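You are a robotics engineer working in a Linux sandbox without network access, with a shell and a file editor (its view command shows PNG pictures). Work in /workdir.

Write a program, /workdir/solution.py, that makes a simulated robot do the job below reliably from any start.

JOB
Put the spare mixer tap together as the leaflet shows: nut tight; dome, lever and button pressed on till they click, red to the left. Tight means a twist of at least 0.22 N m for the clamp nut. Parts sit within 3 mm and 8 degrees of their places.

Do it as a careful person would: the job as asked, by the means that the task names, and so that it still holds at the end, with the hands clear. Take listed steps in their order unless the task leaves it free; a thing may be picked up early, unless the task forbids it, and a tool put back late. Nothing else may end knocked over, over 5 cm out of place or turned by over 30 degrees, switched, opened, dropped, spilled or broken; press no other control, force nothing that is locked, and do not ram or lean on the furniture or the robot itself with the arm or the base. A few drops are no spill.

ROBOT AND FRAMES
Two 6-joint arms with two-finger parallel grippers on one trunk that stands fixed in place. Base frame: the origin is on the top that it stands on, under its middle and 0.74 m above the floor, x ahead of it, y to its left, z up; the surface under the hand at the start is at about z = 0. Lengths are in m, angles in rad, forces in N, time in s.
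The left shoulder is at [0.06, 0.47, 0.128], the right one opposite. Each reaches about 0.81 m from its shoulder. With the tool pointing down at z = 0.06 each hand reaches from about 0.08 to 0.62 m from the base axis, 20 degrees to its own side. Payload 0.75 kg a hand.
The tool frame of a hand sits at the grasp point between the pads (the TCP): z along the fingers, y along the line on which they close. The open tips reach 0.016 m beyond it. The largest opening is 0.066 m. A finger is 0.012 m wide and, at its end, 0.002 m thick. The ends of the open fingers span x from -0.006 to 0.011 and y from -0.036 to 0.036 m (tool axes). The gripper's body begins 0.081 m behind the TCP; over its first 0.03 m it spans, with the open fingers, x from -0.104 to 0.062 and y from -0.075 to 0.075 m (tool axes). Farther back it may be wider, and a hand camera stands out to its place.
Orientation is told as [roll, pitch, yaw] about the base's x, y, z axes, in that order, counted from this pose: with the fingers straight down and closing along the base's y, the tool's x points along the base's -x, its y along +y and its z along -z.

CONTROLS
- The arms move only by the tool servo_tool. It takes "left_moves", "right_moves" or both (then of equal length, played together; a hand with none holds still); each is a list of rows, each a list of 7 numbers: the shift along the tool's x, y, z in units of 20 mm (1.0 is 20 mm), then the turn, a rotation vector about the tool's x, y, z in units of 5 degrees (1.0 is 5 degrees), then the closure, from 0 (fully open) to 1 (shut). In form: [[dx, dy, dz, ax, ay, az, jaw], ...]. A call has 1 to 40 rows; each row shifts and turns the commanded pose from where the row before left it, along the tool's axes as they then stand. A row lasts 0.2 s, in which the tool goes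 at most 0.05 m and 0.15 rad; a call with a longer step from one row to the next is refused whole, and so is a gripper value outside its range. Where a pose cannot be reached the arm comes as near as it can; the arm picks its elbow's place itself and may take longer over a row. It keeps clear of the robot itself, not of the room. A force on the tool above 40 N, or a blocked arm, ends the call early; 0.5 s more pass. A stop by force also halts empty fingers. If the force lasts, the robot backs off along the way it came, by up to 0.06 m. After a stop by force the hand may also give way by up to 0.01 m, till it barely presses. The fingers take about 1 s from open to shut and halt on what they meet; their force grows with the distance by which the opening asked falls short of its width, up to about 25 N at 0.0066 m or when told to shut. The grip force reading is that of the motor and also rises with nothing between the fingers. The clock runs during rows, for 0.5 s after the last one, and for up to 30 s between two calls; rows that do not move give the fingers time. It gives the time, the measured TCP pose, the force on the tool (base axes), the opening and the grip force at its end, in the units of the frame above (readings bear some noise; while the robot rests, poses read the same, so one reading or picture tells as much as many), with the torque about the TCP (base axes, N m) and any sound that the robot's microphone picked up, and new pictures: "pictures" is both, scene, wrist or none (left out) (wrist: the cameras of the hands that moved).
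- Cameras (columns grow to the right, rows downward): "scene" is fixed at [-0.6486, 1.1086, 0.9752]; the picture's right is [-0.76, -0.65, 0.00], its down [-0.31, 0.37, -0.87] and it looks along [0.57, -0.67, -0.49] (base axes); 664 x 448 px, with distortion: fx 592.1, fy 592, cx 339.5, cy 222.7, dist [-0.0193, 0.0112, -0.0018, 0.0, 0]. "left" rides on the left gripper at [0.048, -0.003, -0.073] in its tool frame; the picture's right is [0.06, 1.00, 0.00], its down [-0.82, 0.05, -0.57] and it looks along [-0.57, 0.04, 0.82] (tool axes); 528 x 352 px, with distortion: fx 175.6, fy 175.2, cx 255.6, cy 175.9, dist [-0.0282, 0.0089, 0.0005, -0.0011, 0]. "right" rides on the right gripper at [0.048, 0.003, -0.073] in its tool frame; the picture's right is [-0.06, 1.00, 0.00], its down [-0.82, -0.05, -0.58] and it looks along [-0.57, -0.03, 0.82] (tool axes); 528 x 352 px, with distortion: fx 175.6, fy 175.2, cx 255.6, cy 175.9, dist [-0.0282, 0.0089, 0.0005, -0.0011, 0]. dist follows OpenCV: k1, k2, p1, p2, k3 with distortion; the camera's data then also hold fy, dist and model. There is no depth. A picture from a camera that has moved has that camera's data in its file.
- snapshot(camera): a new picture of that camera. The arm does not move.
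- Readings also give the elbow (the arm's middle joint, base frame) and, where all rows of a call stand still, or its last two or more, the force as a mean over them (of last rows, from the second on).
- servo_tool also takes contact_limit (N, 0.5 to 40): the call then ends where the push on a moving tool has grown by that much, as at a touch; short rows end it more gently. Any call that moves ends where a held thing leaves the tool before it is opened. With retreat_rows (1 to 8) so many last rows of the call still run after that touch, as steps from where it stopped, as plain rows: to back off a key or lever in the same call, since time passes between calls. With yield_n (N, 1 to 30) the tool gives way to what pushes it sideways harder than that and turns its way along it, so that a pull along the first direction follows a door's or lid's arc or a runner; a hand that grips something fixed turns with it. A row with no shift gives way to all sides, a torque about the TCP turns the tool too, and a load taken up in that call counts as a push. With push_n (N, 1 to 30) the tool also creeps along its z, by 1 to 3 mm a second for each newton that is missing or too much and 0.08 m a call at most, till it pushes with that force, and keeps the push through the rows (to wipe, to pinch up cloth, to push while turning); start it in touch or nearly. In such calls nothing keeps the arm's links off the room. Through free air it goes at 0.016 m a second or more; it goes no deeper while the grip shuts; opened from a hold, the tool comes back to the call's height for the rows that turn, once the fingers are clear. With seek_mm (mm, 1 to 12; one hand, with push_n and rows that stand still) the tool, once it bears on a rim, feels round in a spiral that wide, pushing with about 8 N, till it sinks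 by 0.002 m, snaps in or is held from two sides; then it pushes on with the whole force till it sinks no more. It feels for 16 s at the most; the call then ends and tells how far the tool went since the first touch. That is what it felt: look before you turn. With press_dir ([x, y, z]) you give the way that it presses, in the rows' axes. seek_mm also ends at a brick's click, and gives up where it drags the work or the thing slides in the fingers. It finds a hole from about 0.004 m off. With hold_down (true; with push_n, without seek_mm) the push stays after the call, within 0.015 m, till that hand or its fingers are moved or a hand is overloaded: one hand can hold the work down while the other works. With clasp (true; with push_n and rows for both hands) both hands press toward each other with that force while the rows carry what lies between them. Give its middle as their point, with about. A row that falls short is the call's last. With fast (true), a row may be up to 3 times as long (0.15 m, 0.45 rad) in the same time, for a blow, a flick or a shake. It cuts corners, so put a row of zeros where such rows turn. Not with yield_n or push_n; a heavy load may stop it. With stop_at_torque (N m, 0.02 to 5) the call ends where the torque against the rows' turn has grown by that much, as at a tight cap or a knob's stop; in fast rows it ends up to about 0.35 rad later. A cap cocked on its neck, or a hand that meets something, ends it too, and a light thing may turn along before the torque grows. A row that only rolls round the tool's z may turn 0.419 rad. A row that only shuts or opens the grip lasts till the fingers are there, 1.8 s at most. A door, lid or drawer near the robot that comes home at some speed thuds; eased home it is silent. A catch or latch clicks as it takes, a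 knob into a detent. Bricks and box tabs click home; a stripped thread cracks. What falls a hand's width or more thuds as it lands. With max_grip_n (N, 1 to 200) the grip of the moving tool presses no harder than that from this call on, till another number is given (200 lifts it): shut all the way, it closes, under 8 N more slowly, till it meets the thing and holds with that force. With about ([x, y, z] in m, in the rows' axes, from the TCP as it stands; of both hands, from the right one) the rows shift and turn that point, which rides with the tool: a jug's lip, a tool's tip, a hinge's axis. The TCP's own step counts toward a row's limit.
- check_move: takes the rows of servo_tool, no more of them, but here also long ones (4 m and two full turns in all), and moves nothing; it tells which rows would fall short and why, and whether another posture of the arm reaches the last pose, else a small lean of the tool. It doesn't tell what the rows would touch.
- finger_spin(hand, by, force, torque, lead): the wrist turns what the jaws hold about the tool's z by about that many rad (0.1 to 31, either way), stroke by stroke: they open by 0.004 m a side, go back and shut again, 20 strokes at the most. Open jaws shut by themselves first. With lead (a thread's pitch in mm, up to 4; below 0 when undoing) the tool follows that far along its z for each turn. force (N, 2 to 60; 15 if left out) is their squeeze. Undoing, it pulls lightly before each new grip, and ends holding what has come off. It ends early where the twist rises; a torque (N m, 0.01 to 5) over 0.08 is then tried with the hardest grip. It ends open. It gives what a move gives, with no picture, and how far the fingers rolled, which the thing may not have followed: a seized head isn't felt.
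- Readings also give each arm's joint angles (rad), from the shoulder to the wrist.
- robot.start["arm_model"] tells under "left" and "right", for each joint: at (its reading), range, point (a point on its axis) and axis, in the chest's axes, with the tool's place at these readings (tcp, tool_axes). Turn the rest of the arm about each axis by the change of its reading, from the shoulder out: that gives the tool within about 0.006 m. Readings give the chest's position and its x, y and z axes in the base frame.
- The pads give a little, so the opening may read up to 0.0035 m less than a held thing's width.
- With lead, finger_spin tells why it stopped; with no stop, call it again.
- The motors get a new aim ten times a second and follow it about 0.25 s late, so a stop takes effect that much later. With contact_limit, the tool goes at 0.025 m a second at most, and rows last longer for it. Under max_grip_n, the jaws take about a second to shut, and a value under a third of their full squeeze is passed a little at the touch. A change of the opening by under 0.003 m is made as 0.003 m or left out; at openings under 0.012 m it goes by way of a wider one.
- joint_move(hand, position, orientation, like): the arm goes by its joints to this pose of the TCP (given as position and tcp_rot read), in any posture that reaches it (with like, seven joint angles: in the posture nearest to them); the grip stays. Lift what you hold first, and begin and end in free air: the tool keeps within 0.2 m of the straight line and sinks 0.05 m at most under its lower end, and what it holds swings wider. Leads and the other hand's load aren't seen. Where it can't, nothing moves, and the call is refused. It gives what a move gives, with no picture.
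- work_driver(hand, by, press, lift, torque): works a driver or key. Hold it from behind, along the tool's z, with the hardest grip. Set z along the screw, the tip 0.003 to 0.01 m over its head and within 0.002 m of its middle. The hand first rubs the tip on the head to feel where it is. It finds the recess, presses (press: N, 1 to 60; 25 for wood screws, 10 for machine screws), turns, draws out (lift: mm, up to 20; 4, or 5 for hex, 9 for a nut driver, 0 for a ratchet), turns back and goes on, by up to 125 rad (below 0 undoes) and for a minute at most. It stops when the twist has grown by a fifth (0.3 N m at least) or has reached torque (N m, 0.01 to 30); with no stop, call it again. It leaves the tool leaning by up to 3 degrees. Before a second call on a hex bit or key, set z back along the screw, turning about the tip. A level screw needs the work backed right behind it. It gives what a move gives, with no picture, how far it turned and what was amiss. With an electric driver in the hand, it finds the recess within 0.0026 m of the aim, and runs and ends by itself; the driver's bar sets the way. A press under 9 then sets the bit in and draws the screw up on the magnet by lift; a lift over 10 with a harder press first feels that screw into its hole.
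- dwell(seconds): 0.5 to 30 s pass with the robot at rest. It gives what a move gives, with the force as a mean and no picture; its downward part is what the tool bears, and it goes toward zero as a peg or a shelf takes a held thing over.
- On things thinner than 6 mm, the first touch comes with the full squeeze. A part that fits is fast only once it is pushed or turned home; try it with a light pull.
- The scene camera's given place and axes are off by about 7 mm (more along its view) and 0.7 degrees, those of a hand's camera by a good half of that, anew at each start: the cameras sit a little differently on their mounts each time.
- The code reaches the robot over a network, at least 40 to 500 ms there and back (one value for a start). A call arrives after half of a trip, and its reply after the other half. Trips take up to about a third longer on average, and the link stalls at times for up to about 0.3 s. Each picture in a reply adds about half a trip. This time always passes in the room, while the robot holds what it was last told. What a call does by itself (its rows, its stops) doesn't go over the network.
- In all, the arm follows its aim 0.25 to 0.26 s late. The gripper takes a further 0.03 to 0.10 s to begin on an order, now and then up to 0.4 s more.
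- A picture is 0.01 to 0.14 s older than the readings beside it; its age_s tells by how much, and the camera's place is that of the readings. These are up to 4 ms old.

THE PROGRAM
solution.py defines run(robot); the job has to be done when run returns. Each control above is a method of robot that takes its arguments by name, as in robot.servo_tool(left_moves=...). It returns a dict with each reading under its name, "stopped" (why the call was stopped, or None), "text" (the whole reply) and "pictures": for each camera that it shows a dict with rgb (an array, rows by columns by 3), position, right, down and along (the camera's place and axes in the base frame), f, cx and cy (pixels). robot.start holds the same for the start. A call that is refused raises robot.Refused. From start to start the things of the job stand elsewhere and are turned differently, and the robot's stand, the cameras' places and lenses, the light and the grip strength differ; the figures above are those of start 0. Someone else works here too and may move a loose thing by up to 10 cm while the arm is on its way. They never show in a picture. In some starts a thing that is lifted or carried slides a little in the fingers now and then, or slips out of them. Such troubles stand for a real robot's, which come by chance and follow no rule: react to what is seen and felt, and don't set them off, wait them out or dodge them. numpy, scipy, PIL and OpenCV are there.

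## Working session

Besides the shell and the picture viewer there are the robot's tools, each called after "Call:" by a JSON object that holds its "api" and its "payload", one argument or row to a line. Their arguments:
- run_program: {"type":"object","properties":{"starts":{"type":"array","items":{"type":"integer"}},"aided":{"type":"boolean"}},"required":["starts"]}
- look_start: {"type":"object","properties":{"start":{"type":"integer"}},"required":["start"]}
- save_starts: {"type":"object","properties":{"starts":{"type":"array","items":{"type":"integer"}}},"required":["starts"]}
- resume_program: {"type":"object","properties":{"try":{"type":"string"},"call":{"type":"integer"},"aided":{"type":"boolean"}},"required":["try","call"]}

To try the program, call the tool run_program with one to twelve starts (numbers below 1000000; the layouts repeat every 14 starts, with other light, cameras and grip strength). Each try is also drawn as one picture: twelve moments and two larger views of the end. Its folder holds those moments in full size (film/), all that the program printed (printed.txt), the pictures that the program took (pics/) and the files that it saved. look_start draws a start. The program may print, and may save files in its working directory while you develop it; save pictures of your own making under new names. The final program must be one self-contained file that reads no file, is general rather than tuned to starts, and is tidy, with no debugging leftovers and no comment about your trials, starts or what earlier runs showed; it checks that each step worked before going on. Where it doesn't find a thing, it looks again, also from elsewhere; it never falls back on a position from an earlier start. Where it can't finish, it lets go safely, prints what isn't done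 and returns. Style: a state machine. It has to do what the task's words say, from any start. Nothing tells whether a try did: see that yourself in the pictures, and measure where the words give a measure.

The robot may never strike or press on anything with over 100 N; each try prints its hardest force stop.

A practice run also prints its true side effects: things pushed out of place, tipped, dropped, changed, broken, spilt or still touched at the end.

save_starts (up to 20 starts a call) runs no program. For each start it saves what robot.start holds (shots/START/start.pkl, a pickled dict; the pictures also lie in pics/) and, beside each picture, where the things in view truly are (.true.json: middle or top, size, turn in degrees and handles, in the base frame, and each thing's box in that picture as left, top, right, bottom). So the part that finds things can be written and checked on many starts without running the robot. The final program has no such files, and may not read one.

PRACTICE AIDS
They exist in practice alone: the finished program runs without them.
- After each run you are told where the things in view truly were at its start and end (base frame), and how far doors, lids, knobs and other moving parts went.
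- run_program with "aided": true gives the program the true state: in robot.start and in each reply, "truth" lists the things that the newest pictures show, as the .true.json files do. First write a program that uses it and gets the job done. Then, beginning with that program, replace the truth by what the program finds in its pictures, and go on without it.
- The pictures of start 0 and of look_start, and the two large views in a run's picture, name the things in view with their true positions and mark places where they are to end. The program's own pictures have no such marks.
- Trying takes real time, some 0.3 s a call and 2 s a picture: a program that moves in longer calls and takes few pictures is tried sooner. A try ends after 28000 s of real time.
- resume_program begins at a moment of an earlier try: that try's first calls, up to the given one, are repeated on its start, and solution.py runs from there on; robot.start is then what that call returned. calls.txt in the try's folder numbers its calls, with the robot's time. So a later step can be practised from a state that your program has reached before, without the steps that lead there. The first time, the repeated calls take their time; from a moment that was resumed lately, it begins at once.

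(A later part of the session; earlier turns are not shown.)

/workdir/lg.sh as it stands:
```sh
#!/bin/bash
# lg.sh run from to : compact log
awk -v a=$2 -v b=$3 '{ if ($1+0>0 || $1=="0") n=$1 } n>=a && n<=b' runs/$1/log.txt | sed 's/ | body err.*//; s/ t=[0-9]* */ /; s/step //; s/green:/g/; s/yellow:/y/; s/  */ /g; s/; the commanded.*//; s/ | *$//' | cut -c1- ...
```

```bash
cd /workdir; ./lg.sh 059_start0 156 170 | sed 's/lean.*//' | tr '\n' ';'; echo; echo; ./lg.sh 059_start0 232 240 | sed 's/lean.*//'| tr '\n' ';'; echo; echo; ./lg.sh 059_start0 484 491 | sed 's/lean.*//'| tr '\n' ';'; echo; echo; ./lg.sh 059_start5 134 150 | sed 's/lean.*//'| tr '\n' ';'; echo; echo;  ./lg.sh 059_start3 218 226 | sed 's/lean.*//'| tr '\n' ';'
```

```text
156 look l g0.89 body:1.0 ring:1.0 | ring err [-5.8 0.6 -0.5] y89 true z12 tilt0;158 look l g0.9 ring:0.97 | ring err [-5.9 0.7 -0.1] y89 true z12 tilt0;159 z20.1 e[-0.4 -0.3 -0.3] lead 0.1 op 65.9 F[-5 -2] ;160 z8.9 e[0.1 0.7 -0.5] lead -0.3 op 65.9 F[4 0] ;161 look l g0.79 ring:0.94 | ring err [-5.9 0.7 -0. ] y89 true z12 tilt0;162 grip (0, 15) -> 52.2;164 z54.1 e[0.8 0.8 -0.2] lead -1.7 op 52.2 F[5 0] ;165 look l g0.82 body:1.0 ring:0.74 | ring err [-5.1 1.4 1. ] y89 true z56 tilt0;165 == lower bearing ring CARRY;167 look l y0.92 body:0.62 ring:0.74 ON [ -0. 0.2 141.9] y139.6 t0.7 | ring err [-4. 1.6 2.2] y88 true z140 tilt1;167 == lower bearing ring SET;169 look l y0.98 body:0.56 ring:0.81 ON [ -0.8 0.7 121. ] y139.6 t0.3 | ring err [-4. 2.4 2.3] y89 true z119 tilt1;170 z110.4 e[-0.2 -0.2 -2.7] lead -3.5 op 52.2 F[8 -0] ;

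232 look l y0.88 body:0.7 ring:0.87 ON [ -0.4 0.1 112.5] y143.5 t0.5 | ring err [-4.8 2.1 -0.3] y86 true z113 tilt0;233 z105.2 e[-0.4 1.1 1.8] lead 1.7 op 51.8 F[0 -2] ;234 z97.0 e[0.4 0.6 3.7] lead 5.5 op 51.8 F[2 4] ;235 z96.8 e[0.6 0.6 3.8] lead 9.4 op 51.8 F[4 6] ;236 z96.1 e[1.0 0.4 3.3] lead 12.7 op 51.8 F[4 7] ;238 look l y0.83 body:0.66 ring:0.29 ON [ -0.7 0.9 113.1] y143.6 t0.4 | ring err [-4.1 1.9 11.3] y87 true z102 tilt20;lower bearing ring, set: the lower bearing ring is not seen where it should be;238 == lower bearing ring RECOVER;238 == lower bearing ring CARRY;240 look l y0.79 body:0.72 ring:0.29 ON [ -0.5 -0. 138. ] y139.7 t0.3 | ring err [-3.8 2.4 11.2] y87 true z127 tilt20;lower bearing ring, carry: the lower bearing ring is not seen where it should be;240 == lower bearing ring RECOVER;

484 look r y1.0 body:0.86 nut:0.87 | nut err [-2.6 -0.1 0.2] y91 true z4 tilt0;485 z23.3 e[0.1 -0.1 -0.3] lead 0.6 op 65.9 F[-1 -3] ;486 z9.9 e[-0.2 1.0 0.3] lead 1.0 op 65.9 F[-8 -3] ;487 look r y0.95 body:0.86 nut:0.82 | nut err [-2.6 -0.1 0.2] y91 true z4 tilt0;488 grip (0, 200) -> 48.0;490 z48.6 e[0.1 -1.3 -0.6] lead -0.9 op 48.0 F[-1 -3] ;491 look r y1.0 body:1.0 nut:0.85 | nut err [-1.9 0.9 0.6] y91 true z48 tilt0;491 == clamp nut CARRY;clamp nut, carry: the tap is out of reach with this grip;491 == clamp nut RECOVER;491 == clamp nut CARRY;clamp nut, carry: the tap is out of reach with this grip;491 == clamp nut RECOVER;

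134 look l g0.77 ring:0.96 | ring err [-4.1 3.6 -0. ] y88 true z12 tilt0;135 grip (0, 15) -> 51.1;137 z53.1 e[-0.8 1.0 -1.0] lead -2.8 op 51.1 F[10 -1] ;138 look l g0.81 ring:0.66 | ring err [-3.1 3.5 0.2] y88 true z56 tilt0;138 == lower bearing ring CARRY;140 look l y0.92 body:0.66 ring:0.82 ON [ -0.1 -0.9 143.8] y-39.5 t0.7 | ring err [-1.1 1.9 2. ] y88 true z142 tilt1;140 == lower bearing ring SET;142 look l y0.89 body:0.65 ring:0.87 ON [ 1.2 -0.8 122.6] y-39.3 t0.5 | ring err [-0.9 1.7 1.8] y89 true z121 tilt1;143 z110.9 e[-1.4 0.6 -2.4] lead -1.5 op 51.1 F[-5 -6] ;144 look l y0.91 body:0.58 ring:0.84 ON [ 0.2 1.6 114. ] y-39.3 t0.4 | ring err [-1.2 1. 1.2] y89 true z113 tilt1;145 z113.6 e[-0.3 -0.2 2.4] lead 1.3 op 51.1 F[-17 -8] ;146 look l y0.88 body:0.65 ring:0.84 ON [ -0.2 0. 116.9] y-39.4 t0.1 | ring err [-1.5 1.4 1. ] y89 true z116 tilt1;147 z105.0 e[-0.1 -0.3 -0.2] lead 1.5 op 51.1 F[-15 -6] ;148 z99.3 e[0.6 0.2 6.3] lead 7.9 op 50.8 F[3 3] ;149 z99.1 e[0.6 0.1 3.8] lead 11.8 op 50.8 F[19 11] ;150 z99.0 e[0.7 0.2 3.9] lead 15.8 op 50.8 F[0 5] ;

218 look l g0.95 ring:0.95 | ring err [ 0.3 -1.6 -0. ] y90 true z12 tilt0;219 grip (0, 15) -> 52.2;221 z54.0 e[-0.6 -0.1 -0.1] lead -0.8 op 52.2 F[-3 -3] ;222 look l g1.0 ring:0.86 | ring err [ 1.3 -1.3 0. ] y90 true z57 tilt0;222 == upper bearing ring CARRY;224 look l y0.93 body:0.64 ring:0.81 ON [ -0.4 -1.2 140.6] y111.3 t0.2 | ring err [-0.5 -0.6 1.6] y90 true z139 tilt1;224 == upper bearing ring SET;226 look l y0.93 body:0.6 ring:0.81 ON [ -0.7 0.9 126.4] y110.5 t0.6 | ring err [-0.8 -0.8 1.4] y90 true z125 tilt1;
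```

```bash
cd /workdir && ./lg.sh 059_start11 29 76 | sed 's/lean.*//; s/op [0-9.]* //' | tr '\n' ';'
```

```text
30 look l y0.97 body:0.78 seal:0.81 ON [ -2.1 -1. 144.1] y-92.9 t0.7 | seal err [ 1.5 -1.1 1.2] y82 true z143 tilt2;30 == base seal SET;32 look l y0.92 body:0.8 seal:0.77 ON [ -1.1 -0.2 122.7] y-92.8 t0.2 | seal err [ 1.3 -0.7 0.8] y82 true z122 tilt1;33 z115.1 e[-0.4 0.9 1.1] lead 1.7 F[1 -1] ;34 look l y0.92 body:0.84 seal:0.82 ON [ 0.9 -0.3 117. ] y-92.6 t0.1 | seal err [ 2.2 -0.7 1.1] y82 true z116 tilt1;35 z112.1 e[-0.3 0.7 0.1] lead 2.0 F[23 6] ;36 look l y0.92 body:0.85 seal:0.86 ON [ 0.9 -0.2 113.9] y-92.5 t0.1 | seal err [ 2. -0.6 1. ] y82 true z113 tilt1;37 z108.3 e[1.4 0.8 -2.7] lead -0.8 F[23 4] ;38 z108.8 e[-1.1 -0.1 -1.2] lead -2.0 F[14 2] ;39 z111.2 e[0.7 0.1 1.2] lead -0.8 F[-7 -4] ;40 z106.8 e[0.1 -1.5 0.8] lead -0.0 F[13 1] ;41 z104.7 e[-1.5 -1.4 -0.3] lead -0.4 F[-17 -8] ;42 grip (14,) -> 13.6;45 look l g1.0 y0.9 body:0.74 seal:0.47 ON [ 0.5 -0.8 106.3] y-92.8 t6.4 | seal err [ 4.2 -2.1 17.4] y82 true z89 tilt28;45 == base seal FASTEN;48 look r g0.95 body:0.72 seal:0.27 ON [ 0.5 -0.8 106.4] y-92.8 t6.4 | seal err [ 5.7 -1. 17.5] y82 true z89 tilt28;50 look r g0.93 body:0.72 seal:0.31 ON [ 0.5 -0.8 106.4] y-92.8 t6.4 | seal err [ 5.7 -1.2 17.5] y82 true z89 tilt28;51 z115.0 e[-0.1 -0.9 -2.1] lead 2.0 F[-20 -6] ;52 z113.3 e[-0.0 -0.8 0.2] lead 2.2 F[-7 -3] ;53 z98.3 e[-0.0 -0.2 -3.0] lead -0.7 F[16 3] ;54 z93.9 e[0.6 1.4 7.6] lead 6.8 F[22 12] ;55 z91.7 e[-0.1 0.3 1.7] lead 8.5 F[2 2] ;56 z77.8 e[-1.0 0.8 -1.9] lead 6.6 F[-24 -5] ;57 z69.6 e[1.3 0.8 3.8] lead 10.4 F[-6 2] ;58 z61.8 e[0.2 0.0 -3.8] lead 6.6 F[8 2] ;59 z44.2 e[-1.2 -0.4 -5.6] lead 1.0 F[11 0] ;60 z37.6 e[-0.6 -0.8 5.5] lead 6.3 F[-1 3] ;61 z37.6 e[0.7 -0.6 4.0] lead 10.3 F[-21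 -1] ;62 z37.4 e[1.2 -0.6 3.7] lead 14.0 F[-14 3] ;63 z37.4 e[1.2 -0.6 4.1] lead 18.1 F[4 10] ;64 z37.5 e[1.2 -0.6 4.0] lead 22.0 F[-11 7] ;65 z37.4 e[1.3 -0.6 4.0] lead 25.9 F[-0 12] ;66 z37.5 e[1.2 -0.5 4.0] lead 29.8 F[9 17] ;67 z37.5 e[1.1 -0.5 4.0] lead 33.7 F[-6 14] ;68 z37.4 e[1.2 -0.5 4.0] lead 37.6 F[4 19] ;69 z37.5 e[1.2 -0.4 4.0] lead 41.5 F[-13 16] ;70 z37.5 e[1.0 -0.4 4.1] lead 45.4 F[-6 20] ;71 == base seal CHECK;74 look r g0.83 y1.0 body:0.85 seal:0.14 ON [ 0. -0. 32.] y-92.8 t0.0 | seal err [ 70.1 31.5 -68. ] y104 true z100 tilt85;base seal, check: it is not seen on the tap;74 == base seal RECOVER;75 grip (80.0,) -> 66.0;
```

```bash
cd /workdir && ls && cat build.sh && wc -l src/*.py && cat src/k_job.py
```

```text
a2.py
an1.py
ba1.py
ba2.py
bak
base.py
build.sh
crop.py
d1.py
d2.py
d2.sh
d3.py
dev.py
e1.py
e2.py
e3.py
ef.py
em.py
fing.py
fitp.py
kin.py
kp.py
lagp.py
lg.sh
mk.sh
mont.py
ov.py
p1.py
pics
plot.py
r1.py
rawpic.py
replay.py
runs
shots
sm.sh
sol.py
solution.py
src
start0
sub.py
sysid.py
t1.py
t2.py
t3.py
t4.py
t5.py
t6.py
t7.py
tile.py
v
x1.py
x2.py
x3.py
x4.py
x5.py
y.py
y038.py
#!/bin/bash
# build.sh [extra files]: sol.py = library, solution.py = library + extras
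cat /workdir/src/*.py > /workdir/sol.py
cat /workdir/sol.py "$@" > /workdir/solution.py
  106 src/a_geom.py
  177 src/b_shapes.py
  141 src/c_shot.py
  101 src/d_belief.py
  143 src/e_hand.py
  108 src/e_move.py
  124 src/f_track.py
   81 src/g_search.py
  211 src/h_parts.py
  527 src/k_job.py
 1719 total
# ---------------------------------------------------------------- the job

class State(Enum):
    SURVEY = auto()
    FIND = auto()
    PICK = auto()
    CARRY = auto()
    SET = auto()
    FASTEN = auto()
    CHECK = auto()
    RECOVER = auto()
    GIVE_UP = auto()
    CLEAR = auto()
    DONE = auto()


class Job:
    """Each state is the method of its name, and returns the next state."""

    MOST_TROUBLES = 8       # with one part

    def __init__(self, robot):
        self.robot = robot
        belief = Belief()
        self.hands = [Hand(robot, side, belief) for side in ("left", "right")]
        self.bench = Bench(belief)
        self.hand, self.tap, self.piece = self.hands[0], self.bench.tap, self.bench.piece
        self.waiting = list(PARTS)
        self.state = State.SURVEY
        self.begin_part()

    def begin_part(self):
        self.part = self.waiting[0]
        self.bench.take_up(self.part)
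        self.last_seen = np.array([330.0, 250 * self.part.side, 0])
        self.turn = 0.0             # of the piece on the tap
        self.fastened = False
        self.troubles = self.carries = 0

    def run(self):
        while self.state is not State.DONE:
            self.step()
        if self.waiting:
            print("Not done:", ", ".join(part.name for part in self.waiting))

    def step(self):
        try:
            self.state = getattr(self, self.state.name.lower())()
        except (Trouble, self.robot.Refused) as trouble:
            print(f"{self.part.name}, {self.state.name.lower()}: {trouble}")
            self.troubles += 1
            onward = State.RECOVER if self.troubles <= self.MOST_TROUBLES else State.GIVE_UP
            self.state = {State.GIVE_UP: State.CLEAR, State.CLEAR: State.DONE}.get(self.state, onward)

    # -------- states

    def survey(self):
        for hand in self.hands:
            shot = Shot(hand, self.robot.start["pictures"][hand.side])
            calibrate(shot)
            self.bench.survey(shot)
        return State.FIND

    def find(self):
        if not self.tap.known:
            self.look_for(self.tap, np.array([330.0, 0, 0]))
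        self.piece.forget()
        try:
            self.look_for(self.piece, self.last_seen)
        except Trouble:
            if self.carries and self.is_on_tap():
                return State.FASTEN
            self.troubles += 3
            raise
        self.last_seen = self.piece.pose()[:3, 3]
        return State.PICK

    def pick(self):
        part, piece = self.part, self.piece
        favoured = (0, 0, 0.9, -0.9, 1.6)[self.troubles % 5]
        plans = [(best_grip(hand, self.bench, part, part.grips, favoured), hand) for hand in self.hands]
        plans = [(plan[0] + 0.3 * (hand.sign * self.last_seen[1] < 0), plan[1], hand) for plan, hand in plans if plan]
        if not plans:
            raise Trouble("no hand can take it to the tap")
        _, axes, hand = min(plans, key=lambda plan: plan[0])
        self.use(hand)
        hand.gap = WIDEST
        over = part.height - part.hold + part.depth

        def goal(gap):
            """The open hand with a gap between its tips and the piece."""
            return raised(grip_pose(part, piece.pose(), axes), over + min(gap, 15)) @ pose(-UP * max(gap - 15, 0))

        self.travel(goal(100))
        self.look(piece)
        if part.shape is CARTRIDGE:
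            self.find_key()
            axes = self.regard(part.grips)
            self.travel(goal(100))
        hand.move(goal(45))
        self.look(piece)
        if part.pad and tilt_of(piece.pose()) < 0.1:
            self.settle()
        if part.shape is SEAL:
            axes = self.free_seal()
        hand.move(goal(12), pace=10)
        self.look(piece)
        hand.move(goal(4), pace=4, onward=True)
        hand.home_in(goal(-over), 2.5 if part.pad else 1.2)
        self.look()
        upright = pose(piece.pose()[:3, 3]) @ turned(yaw_of(piece.pose()))
        hand.grip(0, part.force)
        if part.shape is SEAL:
            piece.put(inverse(grip_pose(part, upright, axes)) @ upright, doubt(2, 2, 0.06), hand)
        else:
            piece.hand_over(hand, doubt(1.2, 0.6, 0.02, 0.03))
        self.feel()
        self.picked_at = hand.pose()
        hand.move(raised(self.picked_at, 7), pace=3)
        hand.move(raised(self.picked_at, 45), pace=10, onward=True)
        piece.loosen(doubt(0.3, 0.3, 0.03, 0.01))
        self.look(piece)
        self.carries = 0
        return State.CARRY

    def carry(self):
        hand = self.hand
        self.carries += 1
        for _ in range(3):
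            plan = best_turn(hand, self.bench, self.part, self.piece.local())
            if plan is None:
                raise Trouble("the tap is out of reach with this grip")
            self.turn = plan[1]
            self.travel(self.holding_at(self.bench.clearance()))
            self.tap.loosen(doubt(2, 0, 0, 0.02))
            self.piece.loosen(doubt(0.3, 0.3, 0.02, 0.01))
            if self.look(self.piece)[self.tap]:
                return State.SET
            self.look_for(self.tap, self.tap.pose()[:3, 3])
            self.use(hand)
        raise Trouble("the tap is not seen under it")

    def set(self):
        hand, part = self.hand, self.part
        hand.move(self.holding_at(part.rim + 14), pace=6)
        self.look(self.piece, self.tap)
        for shift, twist in (((0, 0), 0), ((0, 0), 0), ((0.7, 0), 2), ((-0.7, 0), -2), ((0, 0.7), 4), ((0, -0.7), -4)):
            def goal(height):
                return self.holding_at(height, shift, np.radians(twist))

            self.line_up(goal)
            clicks = hand.clicks
            height = hand.sink(goal, part.rim + 4, part.rest - 2 * (part.shape is not SEAL), 12)
            self.fastened = hand.clicks > clicks
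            self.feel()
            if height < min(part.rest + 4, max(part.rim - 4, part.rest + 2.5)):
                self.let_go()
                return State.FASTEN
            hand.move(goal(part.rim + 9), pace=4)
            self.tap.loosen(doubt(1, 0, 0, 0.01))
            self.piece.loosen(doubt(0.7, 1, 0.03, 0.02))
            self.look(self.piece, self.tap)
        raise Trouble("it does not go onto the tap")

    def fasten(self):
        part = self.part
        if part.shape is NUT:
            self.fastened = self.screw()
        elif part.clicks:
            self.fastened = self.fastened or self.press(50)
        else:
            if part.rest > part.seat or not self.is_seated():
                self.press(42 if part.rest > part.seat else 22)
            if part.shape is SPOUT:
                self.swing()
            self.fastened = True
        return State.CHECK

    def check(self):
        part, bench = self.part, self.bench
        self.inspect()
        turn = yaw_of(self.piece.local())
        if not self.is_seated():
            raise Trouble("it is not down in its place")
        if not self.fastened:
            raise Trouble("it is not fast")
        if abs(turn) > 0.1 and (part.keyed or part.shape is SPOUT):
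            raise Trouble("it does not face the front")
        bench.seated.append((part, self.resting(part.seat, turn)))
        bench.restack(bench.seated)
        self.piece.forget()
        self.waiting.pop(0)
        if not self.waiting:
            return State.CLEAR
        self.begin_part()
        return State.FIND

    def recover(self):
        hand, piece = self.hand, self.piece
        if piece.parent is hand and self.holds():
            if self.carries < 2:
                return State.CARRY
            self.put_down()
        if piece.known:
            self.last_seen = piece.pose()[:3, 3]
        at_tap = piece.parent and np.hypot(*(self.last_seen - self.tap.pose()[:3, 3])[:2]) < 45
        if piece.parent is hand:
            piece.forget()
        hand.grip(hand.opening + 14)
        self.withdraw()
        return State.FASTEN if at_tap and self.is_on_tap() else State.FIND

    def give_up(self):
        if self.piece.parent is self.hand and self.holds():
            self.put_down()
        return State.CLEAR

    def clear(self):
        self.hand.grip(WIDEST)
        self.park()
        return State.DONE

    # -------- getting about

    def lowest(self, tool):
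        """The height of the fingertips or of the foot of their load."""
        height = placed(tool, TIPS)[2]
        return min(height, (tool @ self.piece.local())[2, 3]) if self.piece.parent is self.hand else height

    def level(self):
        """The height at which the hand passes over all things."""
        top = self.part.rest + self.part.height if self.piece.parent is self.tap else 0
        return max(self.bench.clearance(), top + MARGIN)

    def lifted(self, tool):
        above = raised(tool, max(self.level() - self.lowest(tool), 0))
        return above if self.hand.posture(above) is not None else self.hand.stance(placed(above, TIPS))

    def withdraw(self):
        self.hand.move(self.lifted(self.hand.pose()), pace=12)

    def travel(self, goal):
        if goal is None:
            raise Trouble("a place is out of reach")
        self.hand.move(self.lifted(self.hand.pose()), self.lifted(goal), goal)

    def park(self):
        hand = self.hand
        place = pose((230, 300 * hand.sign, 230), tool_axes(-0.6 * hand.sign, 0))
        if np.linalg.norm(difference(place, hand.pose())[:3]) > 30:
            self.travel(place)

    def use(self, hand):
        """Works on with this hand, and has the other out of its way."""
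        self.hand = self.hands[hand is self.hands[0]]
        self.park()
        self.hand = hand

    def use_nearer(self):
        """Works on with the hand that need not lean far over the tap."""
        def cost(hand):
            tool = hand.stance(self.bench.on_axis(self.bench.clearance()))
            return np.inf if tool is None else np.arccos(-tool[2, 2]) + 0.1 * (hand is not self.hand)

        self.use(min(self.hands, key=cost))

    # -------- looking

    def look(self, *needed):
        found = self.bench.update(self.hand.shot())
        if self.piece.parent is self.hand:
            self.feel()
        for thing in needed:
            if not found[thing]:
                raise Trouble(f"the {thing.name} is not seen where it should be")
        return found

    def look_for(self, thing, guess):
        """Takes the empty hands from view to view, those near a guess first, till they have found a thing."""
        views = [(hand, pose((x, y * hand.sign, 210), tool_axes(0, 0))) for hand in self.hands
                 for x in (190, 280, 370, 450) for y in (60, 250, 380) if self.piece.parent is not hand]
        views = sorted((view for view in views if view[0].reaches(view[1])),
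                       key=lambda view: np.abs(view[1][:2, 3] - guess[:2]) @ [1, 0.7])
        for hand, view in views:
            self.use(hand)
            hand.gap = WIDEST
            self.travel(view)
            shot = hand.shot()
            found = self.bench.survey(shot)
            if found[thing] or thing is self.piece and self.bench.spot(thing, shot, self.part.pad):
                return
        raise Trouble(f"the {thing.name} is nowhere to be seen")

    def settle(self):
        """Decides from its height whether the piece is on its pad."""
        frame = self.piece.pose()
        floor = self.bench.floor(frame[None, :3, 3])[0]
        surprise = min((floor + pad - frame[2, 3] for pad in (0, self.part.pad)), key=abs)
        self.piece.belief.measure(np.linalg.solve(twist_map(frame), self.piece.jacobian())[2:3], [surprise], [0.3])

    def find_key(self):
        """Tells which side of the cartridge has the key, by looking at its sides aslant."""
        hand, piece, votes = self.hand, self.piece, np.zeros(4)
        quarters = [turned(k * np.pi / 2) for k in range(4)]
        middle = piece.pose()[:3, 3]
        for side in sorted((-(piece.pose() @ quarter)[:3, 1] for quarter in quarters), key=lambda side: side[0])[:3]:
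            yaw = np.arctan2(side[1], side[0]) + np.pi / 2
            yaw += np.pi * (abs(wrap(yaw - hand.outward(middle))) > np.pi / 2)
            view = pose(middle + 125 * side + 35 * heading(yaw) + UP * 110, tool_axes(yaw, 0))
            if not (hand.reaches(view) and self.bench.leaves_room(view)):
                continue
            self.travel(view)
            shot = hand.shot()
            if self.bench.update(shot)[piece]:
                votes += [key_seen(shot, piece.pose() @ quarter) for quarter in quarters]
            if votes.max() > 0.4:
                break
        if np.diff(np.sort(votes))[-1] < 0.3:
            raise Trouble("the cartridge's key is not seen")
        piece.hand_over(None, np.zeros(6))
        piece.put(piece.pose() @ quarters[votes.argmax()], doubt(2, 0.3, 0.003, 0.04))

    def view_tap(self):
        """Looks at the tap aslant.  Returns the picture and what was found in it."""
        for _ in range(2):
            above = self.bench.on_axis(self.level())
            self.withdraw()
            self.hand.gap = WIDEST
            self.travel(self.hand.stance(above - 70 * heading(self.hand.outward(above))))
            self.tap.loosen(doubt(1.5, 0, 0, 0.015))
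            shot = self.hand.shot()
            found = self.bench.update(shot)
            if found[self.tap]:
                return shot, found
            self.look_for(self.tap, above)
        raise Trouble("the tap is not seen")

    def inspect(self):
        if not self.view_tap()[1][self.piece]:
            raise Trouble("it is not seen on the tap")

    def is_on_tap(self):
        shot, found = self.view_tap()
        return found[self.piece] or self.bench.spot_on_tap(self.part, shot, self.turn) > 0.75

    def is_seated(self):
        frame = self.piece.local()
        return frame[2, 3] < self.part.seat + 3 and tilt_of(frame) < 0.12

    # -------- handling

    def regard(self, grips):
        plan = best_grip(self.hand, self.bench, self.part, grips)
        if plan is None:
            raise Trouble("the hand cannot take it to the tap")
        return plan[1]

    def holds(self):
        return -4 < self.hand.opening - self.part.width < 3

    def feel(self):
        if not self.holds():
            raise Trouble("the fingers do not hold it")

    def free_seal(self):
        """Tips the seal off its peg with one finger, so that its wall can be pinched.  Returns the axes for that."""
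        hand, piece = self.hand, self.piece
        middle, normal = piece.pose()[:3, 3], piece.pose()[:3, 2]
        tray_yaw = yaw_of(self.bench.trays[0].pose()) if self.bench.trays[0].known else 0
        yaw = tray_yaw + np.round((hand.outward(middle) - tray_yaw) / (np.pi / 6)) * np.pi / 6
        side, axes = heading(yaw - np.pi / 2), tool_axes(yaw, 0) @ rotation([-np.pi / 6, 0, 0])

        def finger_at(radius, height):
            return pose(piece.pose()[:3, 3] + radius * side + UP * height - axes @ [3, -12, 16.5], axes)

        if tilt_of(piece.pose()) > 0.1:
            yaw = np.arctan2(normal[1], normal[0]) - np.pi / 2
        elif middle[2] > self.bench.floor(middle[None])[0] + 4:
            hand.gap = 24
            for step, pace in (((45, 38), 30), ((34, 10), 8)):
                hand.move(finger_at(*step), pace=pace)
                self.look(piece)
            for step in ((30, -4), (23.5, -4.5)):
                hand.move(finger_at(*step), pace=3, onward=True)
            hand.move(finger_at(23.5, 1), finger_at(18, 6), pace=2, onward=True)
            hand.move(finger_at(24, 8), finger_at(26, 23), pace=4)
            piece.put(pose(piece.pose()[:3, 3] - 7.5 * side, rotation(0.27 * np.cross(side, UP))), doubt(2, 1.5, 0.07))
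        hand.gap = 20
        return self.regard([(yaw - yaw_of(piece.pose()), 0)])

    def resting(self, height, turn):
        """The piece's pose on the tap when it is let go."""
        return pose(UP * height) @ turned(turn) @ (SPOUT_DROOP if self.part.shape is SPOUT else np.eye(4))

    def holding_at(self, height, shift=(0, 0), twist=0.0):
        """The tool's pose that holds the piece upright at a height on the tap."""
        return self.tap.pose() @ pose((*shift, height)) @ turned(self.turn + twist) @ inverse(self.piece.local())

    def line_up(self, goal):
        for count, gap in enumerate((8, 6, 5, 4, 4, 4, 4)):
            self.hand.move(goal(self.part.rim + gap), pace=3, onward=True)
            if count < 2:
                self.look(self.piece, self.tap)
            if count and np.hypot(*difference(goal(self.part.rim), self.hand.pose())[:2]) < 0.7:
                break

    def let_go(self):
        part, turn = self.part, yaw_of(inverse(self.tap.pose()) @ self.piece.pose())
        self.hand.grip(part.width + (9 if part.shape is SEAL else 14))
        sigmas = doubt(1, 1.5, 0.1) if part.shape is SEAL else doubt(0.3, 1.5, 0.006, 0.05)
        self.piece.put(self.resting(part.rest, turn), sigmas, self.tap)
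        self.inspect()

    def put_down(self):
        """Sets what the hand still holds down where it came from, and opens."""
        self.travel(raised(self.picked_at, 20))
        self.hand.sink(lambda height: raised(self.picked_at, height), 20, -2, 8)
        self.piece.forget()
        self.hand.grip(self.part.width + 14)
        self.withdraw()

    def over_tap(self, yaw=None):
        """Brings the open hand over the tap and looks.  Returns the tool's axes."""
        tool = self.hand.stance(self.bench.on_axis(self.level()), yaw)
        self.hand.gap = WIDEST
        self.travel(tool)
        self.look(self.tap)
        return tool[:3, :3]

    def press(self, lead):
        """Presses the piece down with both fingertips.  Returns whether it clicked."""
        self.use_nearer()
        hand, part, piece = self.hand, self.part, self.piece
        (gap, top), frame = part.press, piece.pose()
        yaw = hand.outward(frame[:3, 3])
        if tilt_of(frame) > 0.06:
            slope = np.arctan2(frame[1, 2], frame[0, 2]) + np.pi / 2
            yaw += np.clip(wrap(2 * (slope - yaw)) / 2, -1, 1)
        axes = self.over_tap(yaw)

        def goal(height):
            return tips_at(self.bench.on_axis(height), axes)

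        begin, clicks = max(piece.local()[2, 3] + part.height, BODY_TOP + 3) + 6, hand.clicks
        hand.gap = gap
        hand.move(goal(begin + 9), pace=8)
        self.look(self.tap)
        hand.home_in(goal(begin), 4)
        height = hand.sink(goal, begin, part.seat + top - 12, lead, 10 if part.clicks and self.troubles else 4)
        hand.move(goal(begin + 9), pace=10)
        stuck = height - top > part.seat + 3
        piece.put(self.resting(height - top if stuck else part.seat, yaw_of(piece.local())),
                  doubt(0.3, 3, 0.15, 0.02) if stuck else doubt(0.3, 1.5, 0.006, 0.02), self.tap)
        return hand.clicks > clicks

    def stroke(self, turn, rise, pitch, **options):
        """Grips the piece round the tap's axis and turns it by as much of a turn as the wrist allows.

        Returns how far it turned, and whether it came to a stop that held at a second try."""
        hand, part = self.hand, self.part
        outward, height = hand.outward(self.tap.pose()[:3, 3]), self.piece.local()[2, 3]

        def goal(yaw, above):
            return grip_pose(part, self.tap.pose() @ pose(UP * (height + rise + above)), tool_axes(yaw, lean))

        for lean, half in [(0, 2.4)] + [(lean, half) for lean in LEANS[1:] for half in (1.3, 0.9)]:
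            if hand.reaches(*(goal(outward + roll, 14) for roll in (-half, 0, half))):
                break
        starts = outward + np.linspace(-half, half, 17)
        if part.shape is SPOUT:
            starts = starts[np.abs(np.sin(starts - yaw_of(self.piece.pose()))) > 0.65]
        ends = np.clip(starts + turn, outward - half, outward + half)
        best = np.argmax(np.abs(ends - starts) - 0.01 * np.abs(starts + ends - 2 * outward))
        start, end = starts[best], ends[best]

        def arc(first, last):
            return [goal(yaw, pitch * (yaw - start) / (2 * np.pi) - 1)
                    for yaw in np.linspace(first, last, int(abs(last - first) / 0.4) + 2)[1:]]

        def reached():
            return outward + wrap(tool_yaw(hand.pose()) - outward)

        hand.move(goal(outward, 14), goal(start, 14), pace=10)
        self.look(self.tap)
        hand.move(goal(start, 6), pace=4, onward=True)
        hand.home_in(goal(start, 0), 2.2)
        hand.grip(0)
        self.feel()
        before, firm = reached(), False
        if hand.move(*arc(start, end), pace=3, onward=True, **options):
            stop = reached()
            firm = hand.move(*arc(stop, max(stop - 0.5, outward - 2.8)), pace=3, onward=True, **options)
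        self.feel()
        done = reached() - before
        hand.grip(WIDEST)
        hand.move(goal(reached(), 14), goal(outward, 14), pace=8)
        frame = self.resting(max(height + pitch * done / (2 * np.pi), part.seat), yaw_of(self.piece.local()) + done)
        self.piece.put(frame, doubt(0.3, 0.5, 0.006, 0.06), self.tap)
        self.tap.loosen(doubt(2, 0, 0, 0.03))
        return done, firm

    def screw(self):
        """Turns the nut down till it is tight.  Returns whether it is."""
        self.use_nearer()
        self.over_tap()
        total = 0.0
        while total > -12 * np.pi:
            done, firm = self.stroke(-2 * np.pi, 1.5, NUT_PITCH, stop_at_torque=NUT_TORQUE)
            total += min(done, -1)
            if firm:
                return True
        return False

    def swing(self):
        """Turns the spout to the front."""
        for _ in range(4):
            turn = yaw_of(self.piece.local())
            if abs(turn) < 0.035:
                break
            self.use_nearer()
            self.over_tap()
            self.stroke(swing_to_front(self.tap.pose(), turn) if abs(turn) > 0.5 else -turn, -2, 0)
            self.inspect()


def run(robot):
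    Job(robot).run()
```

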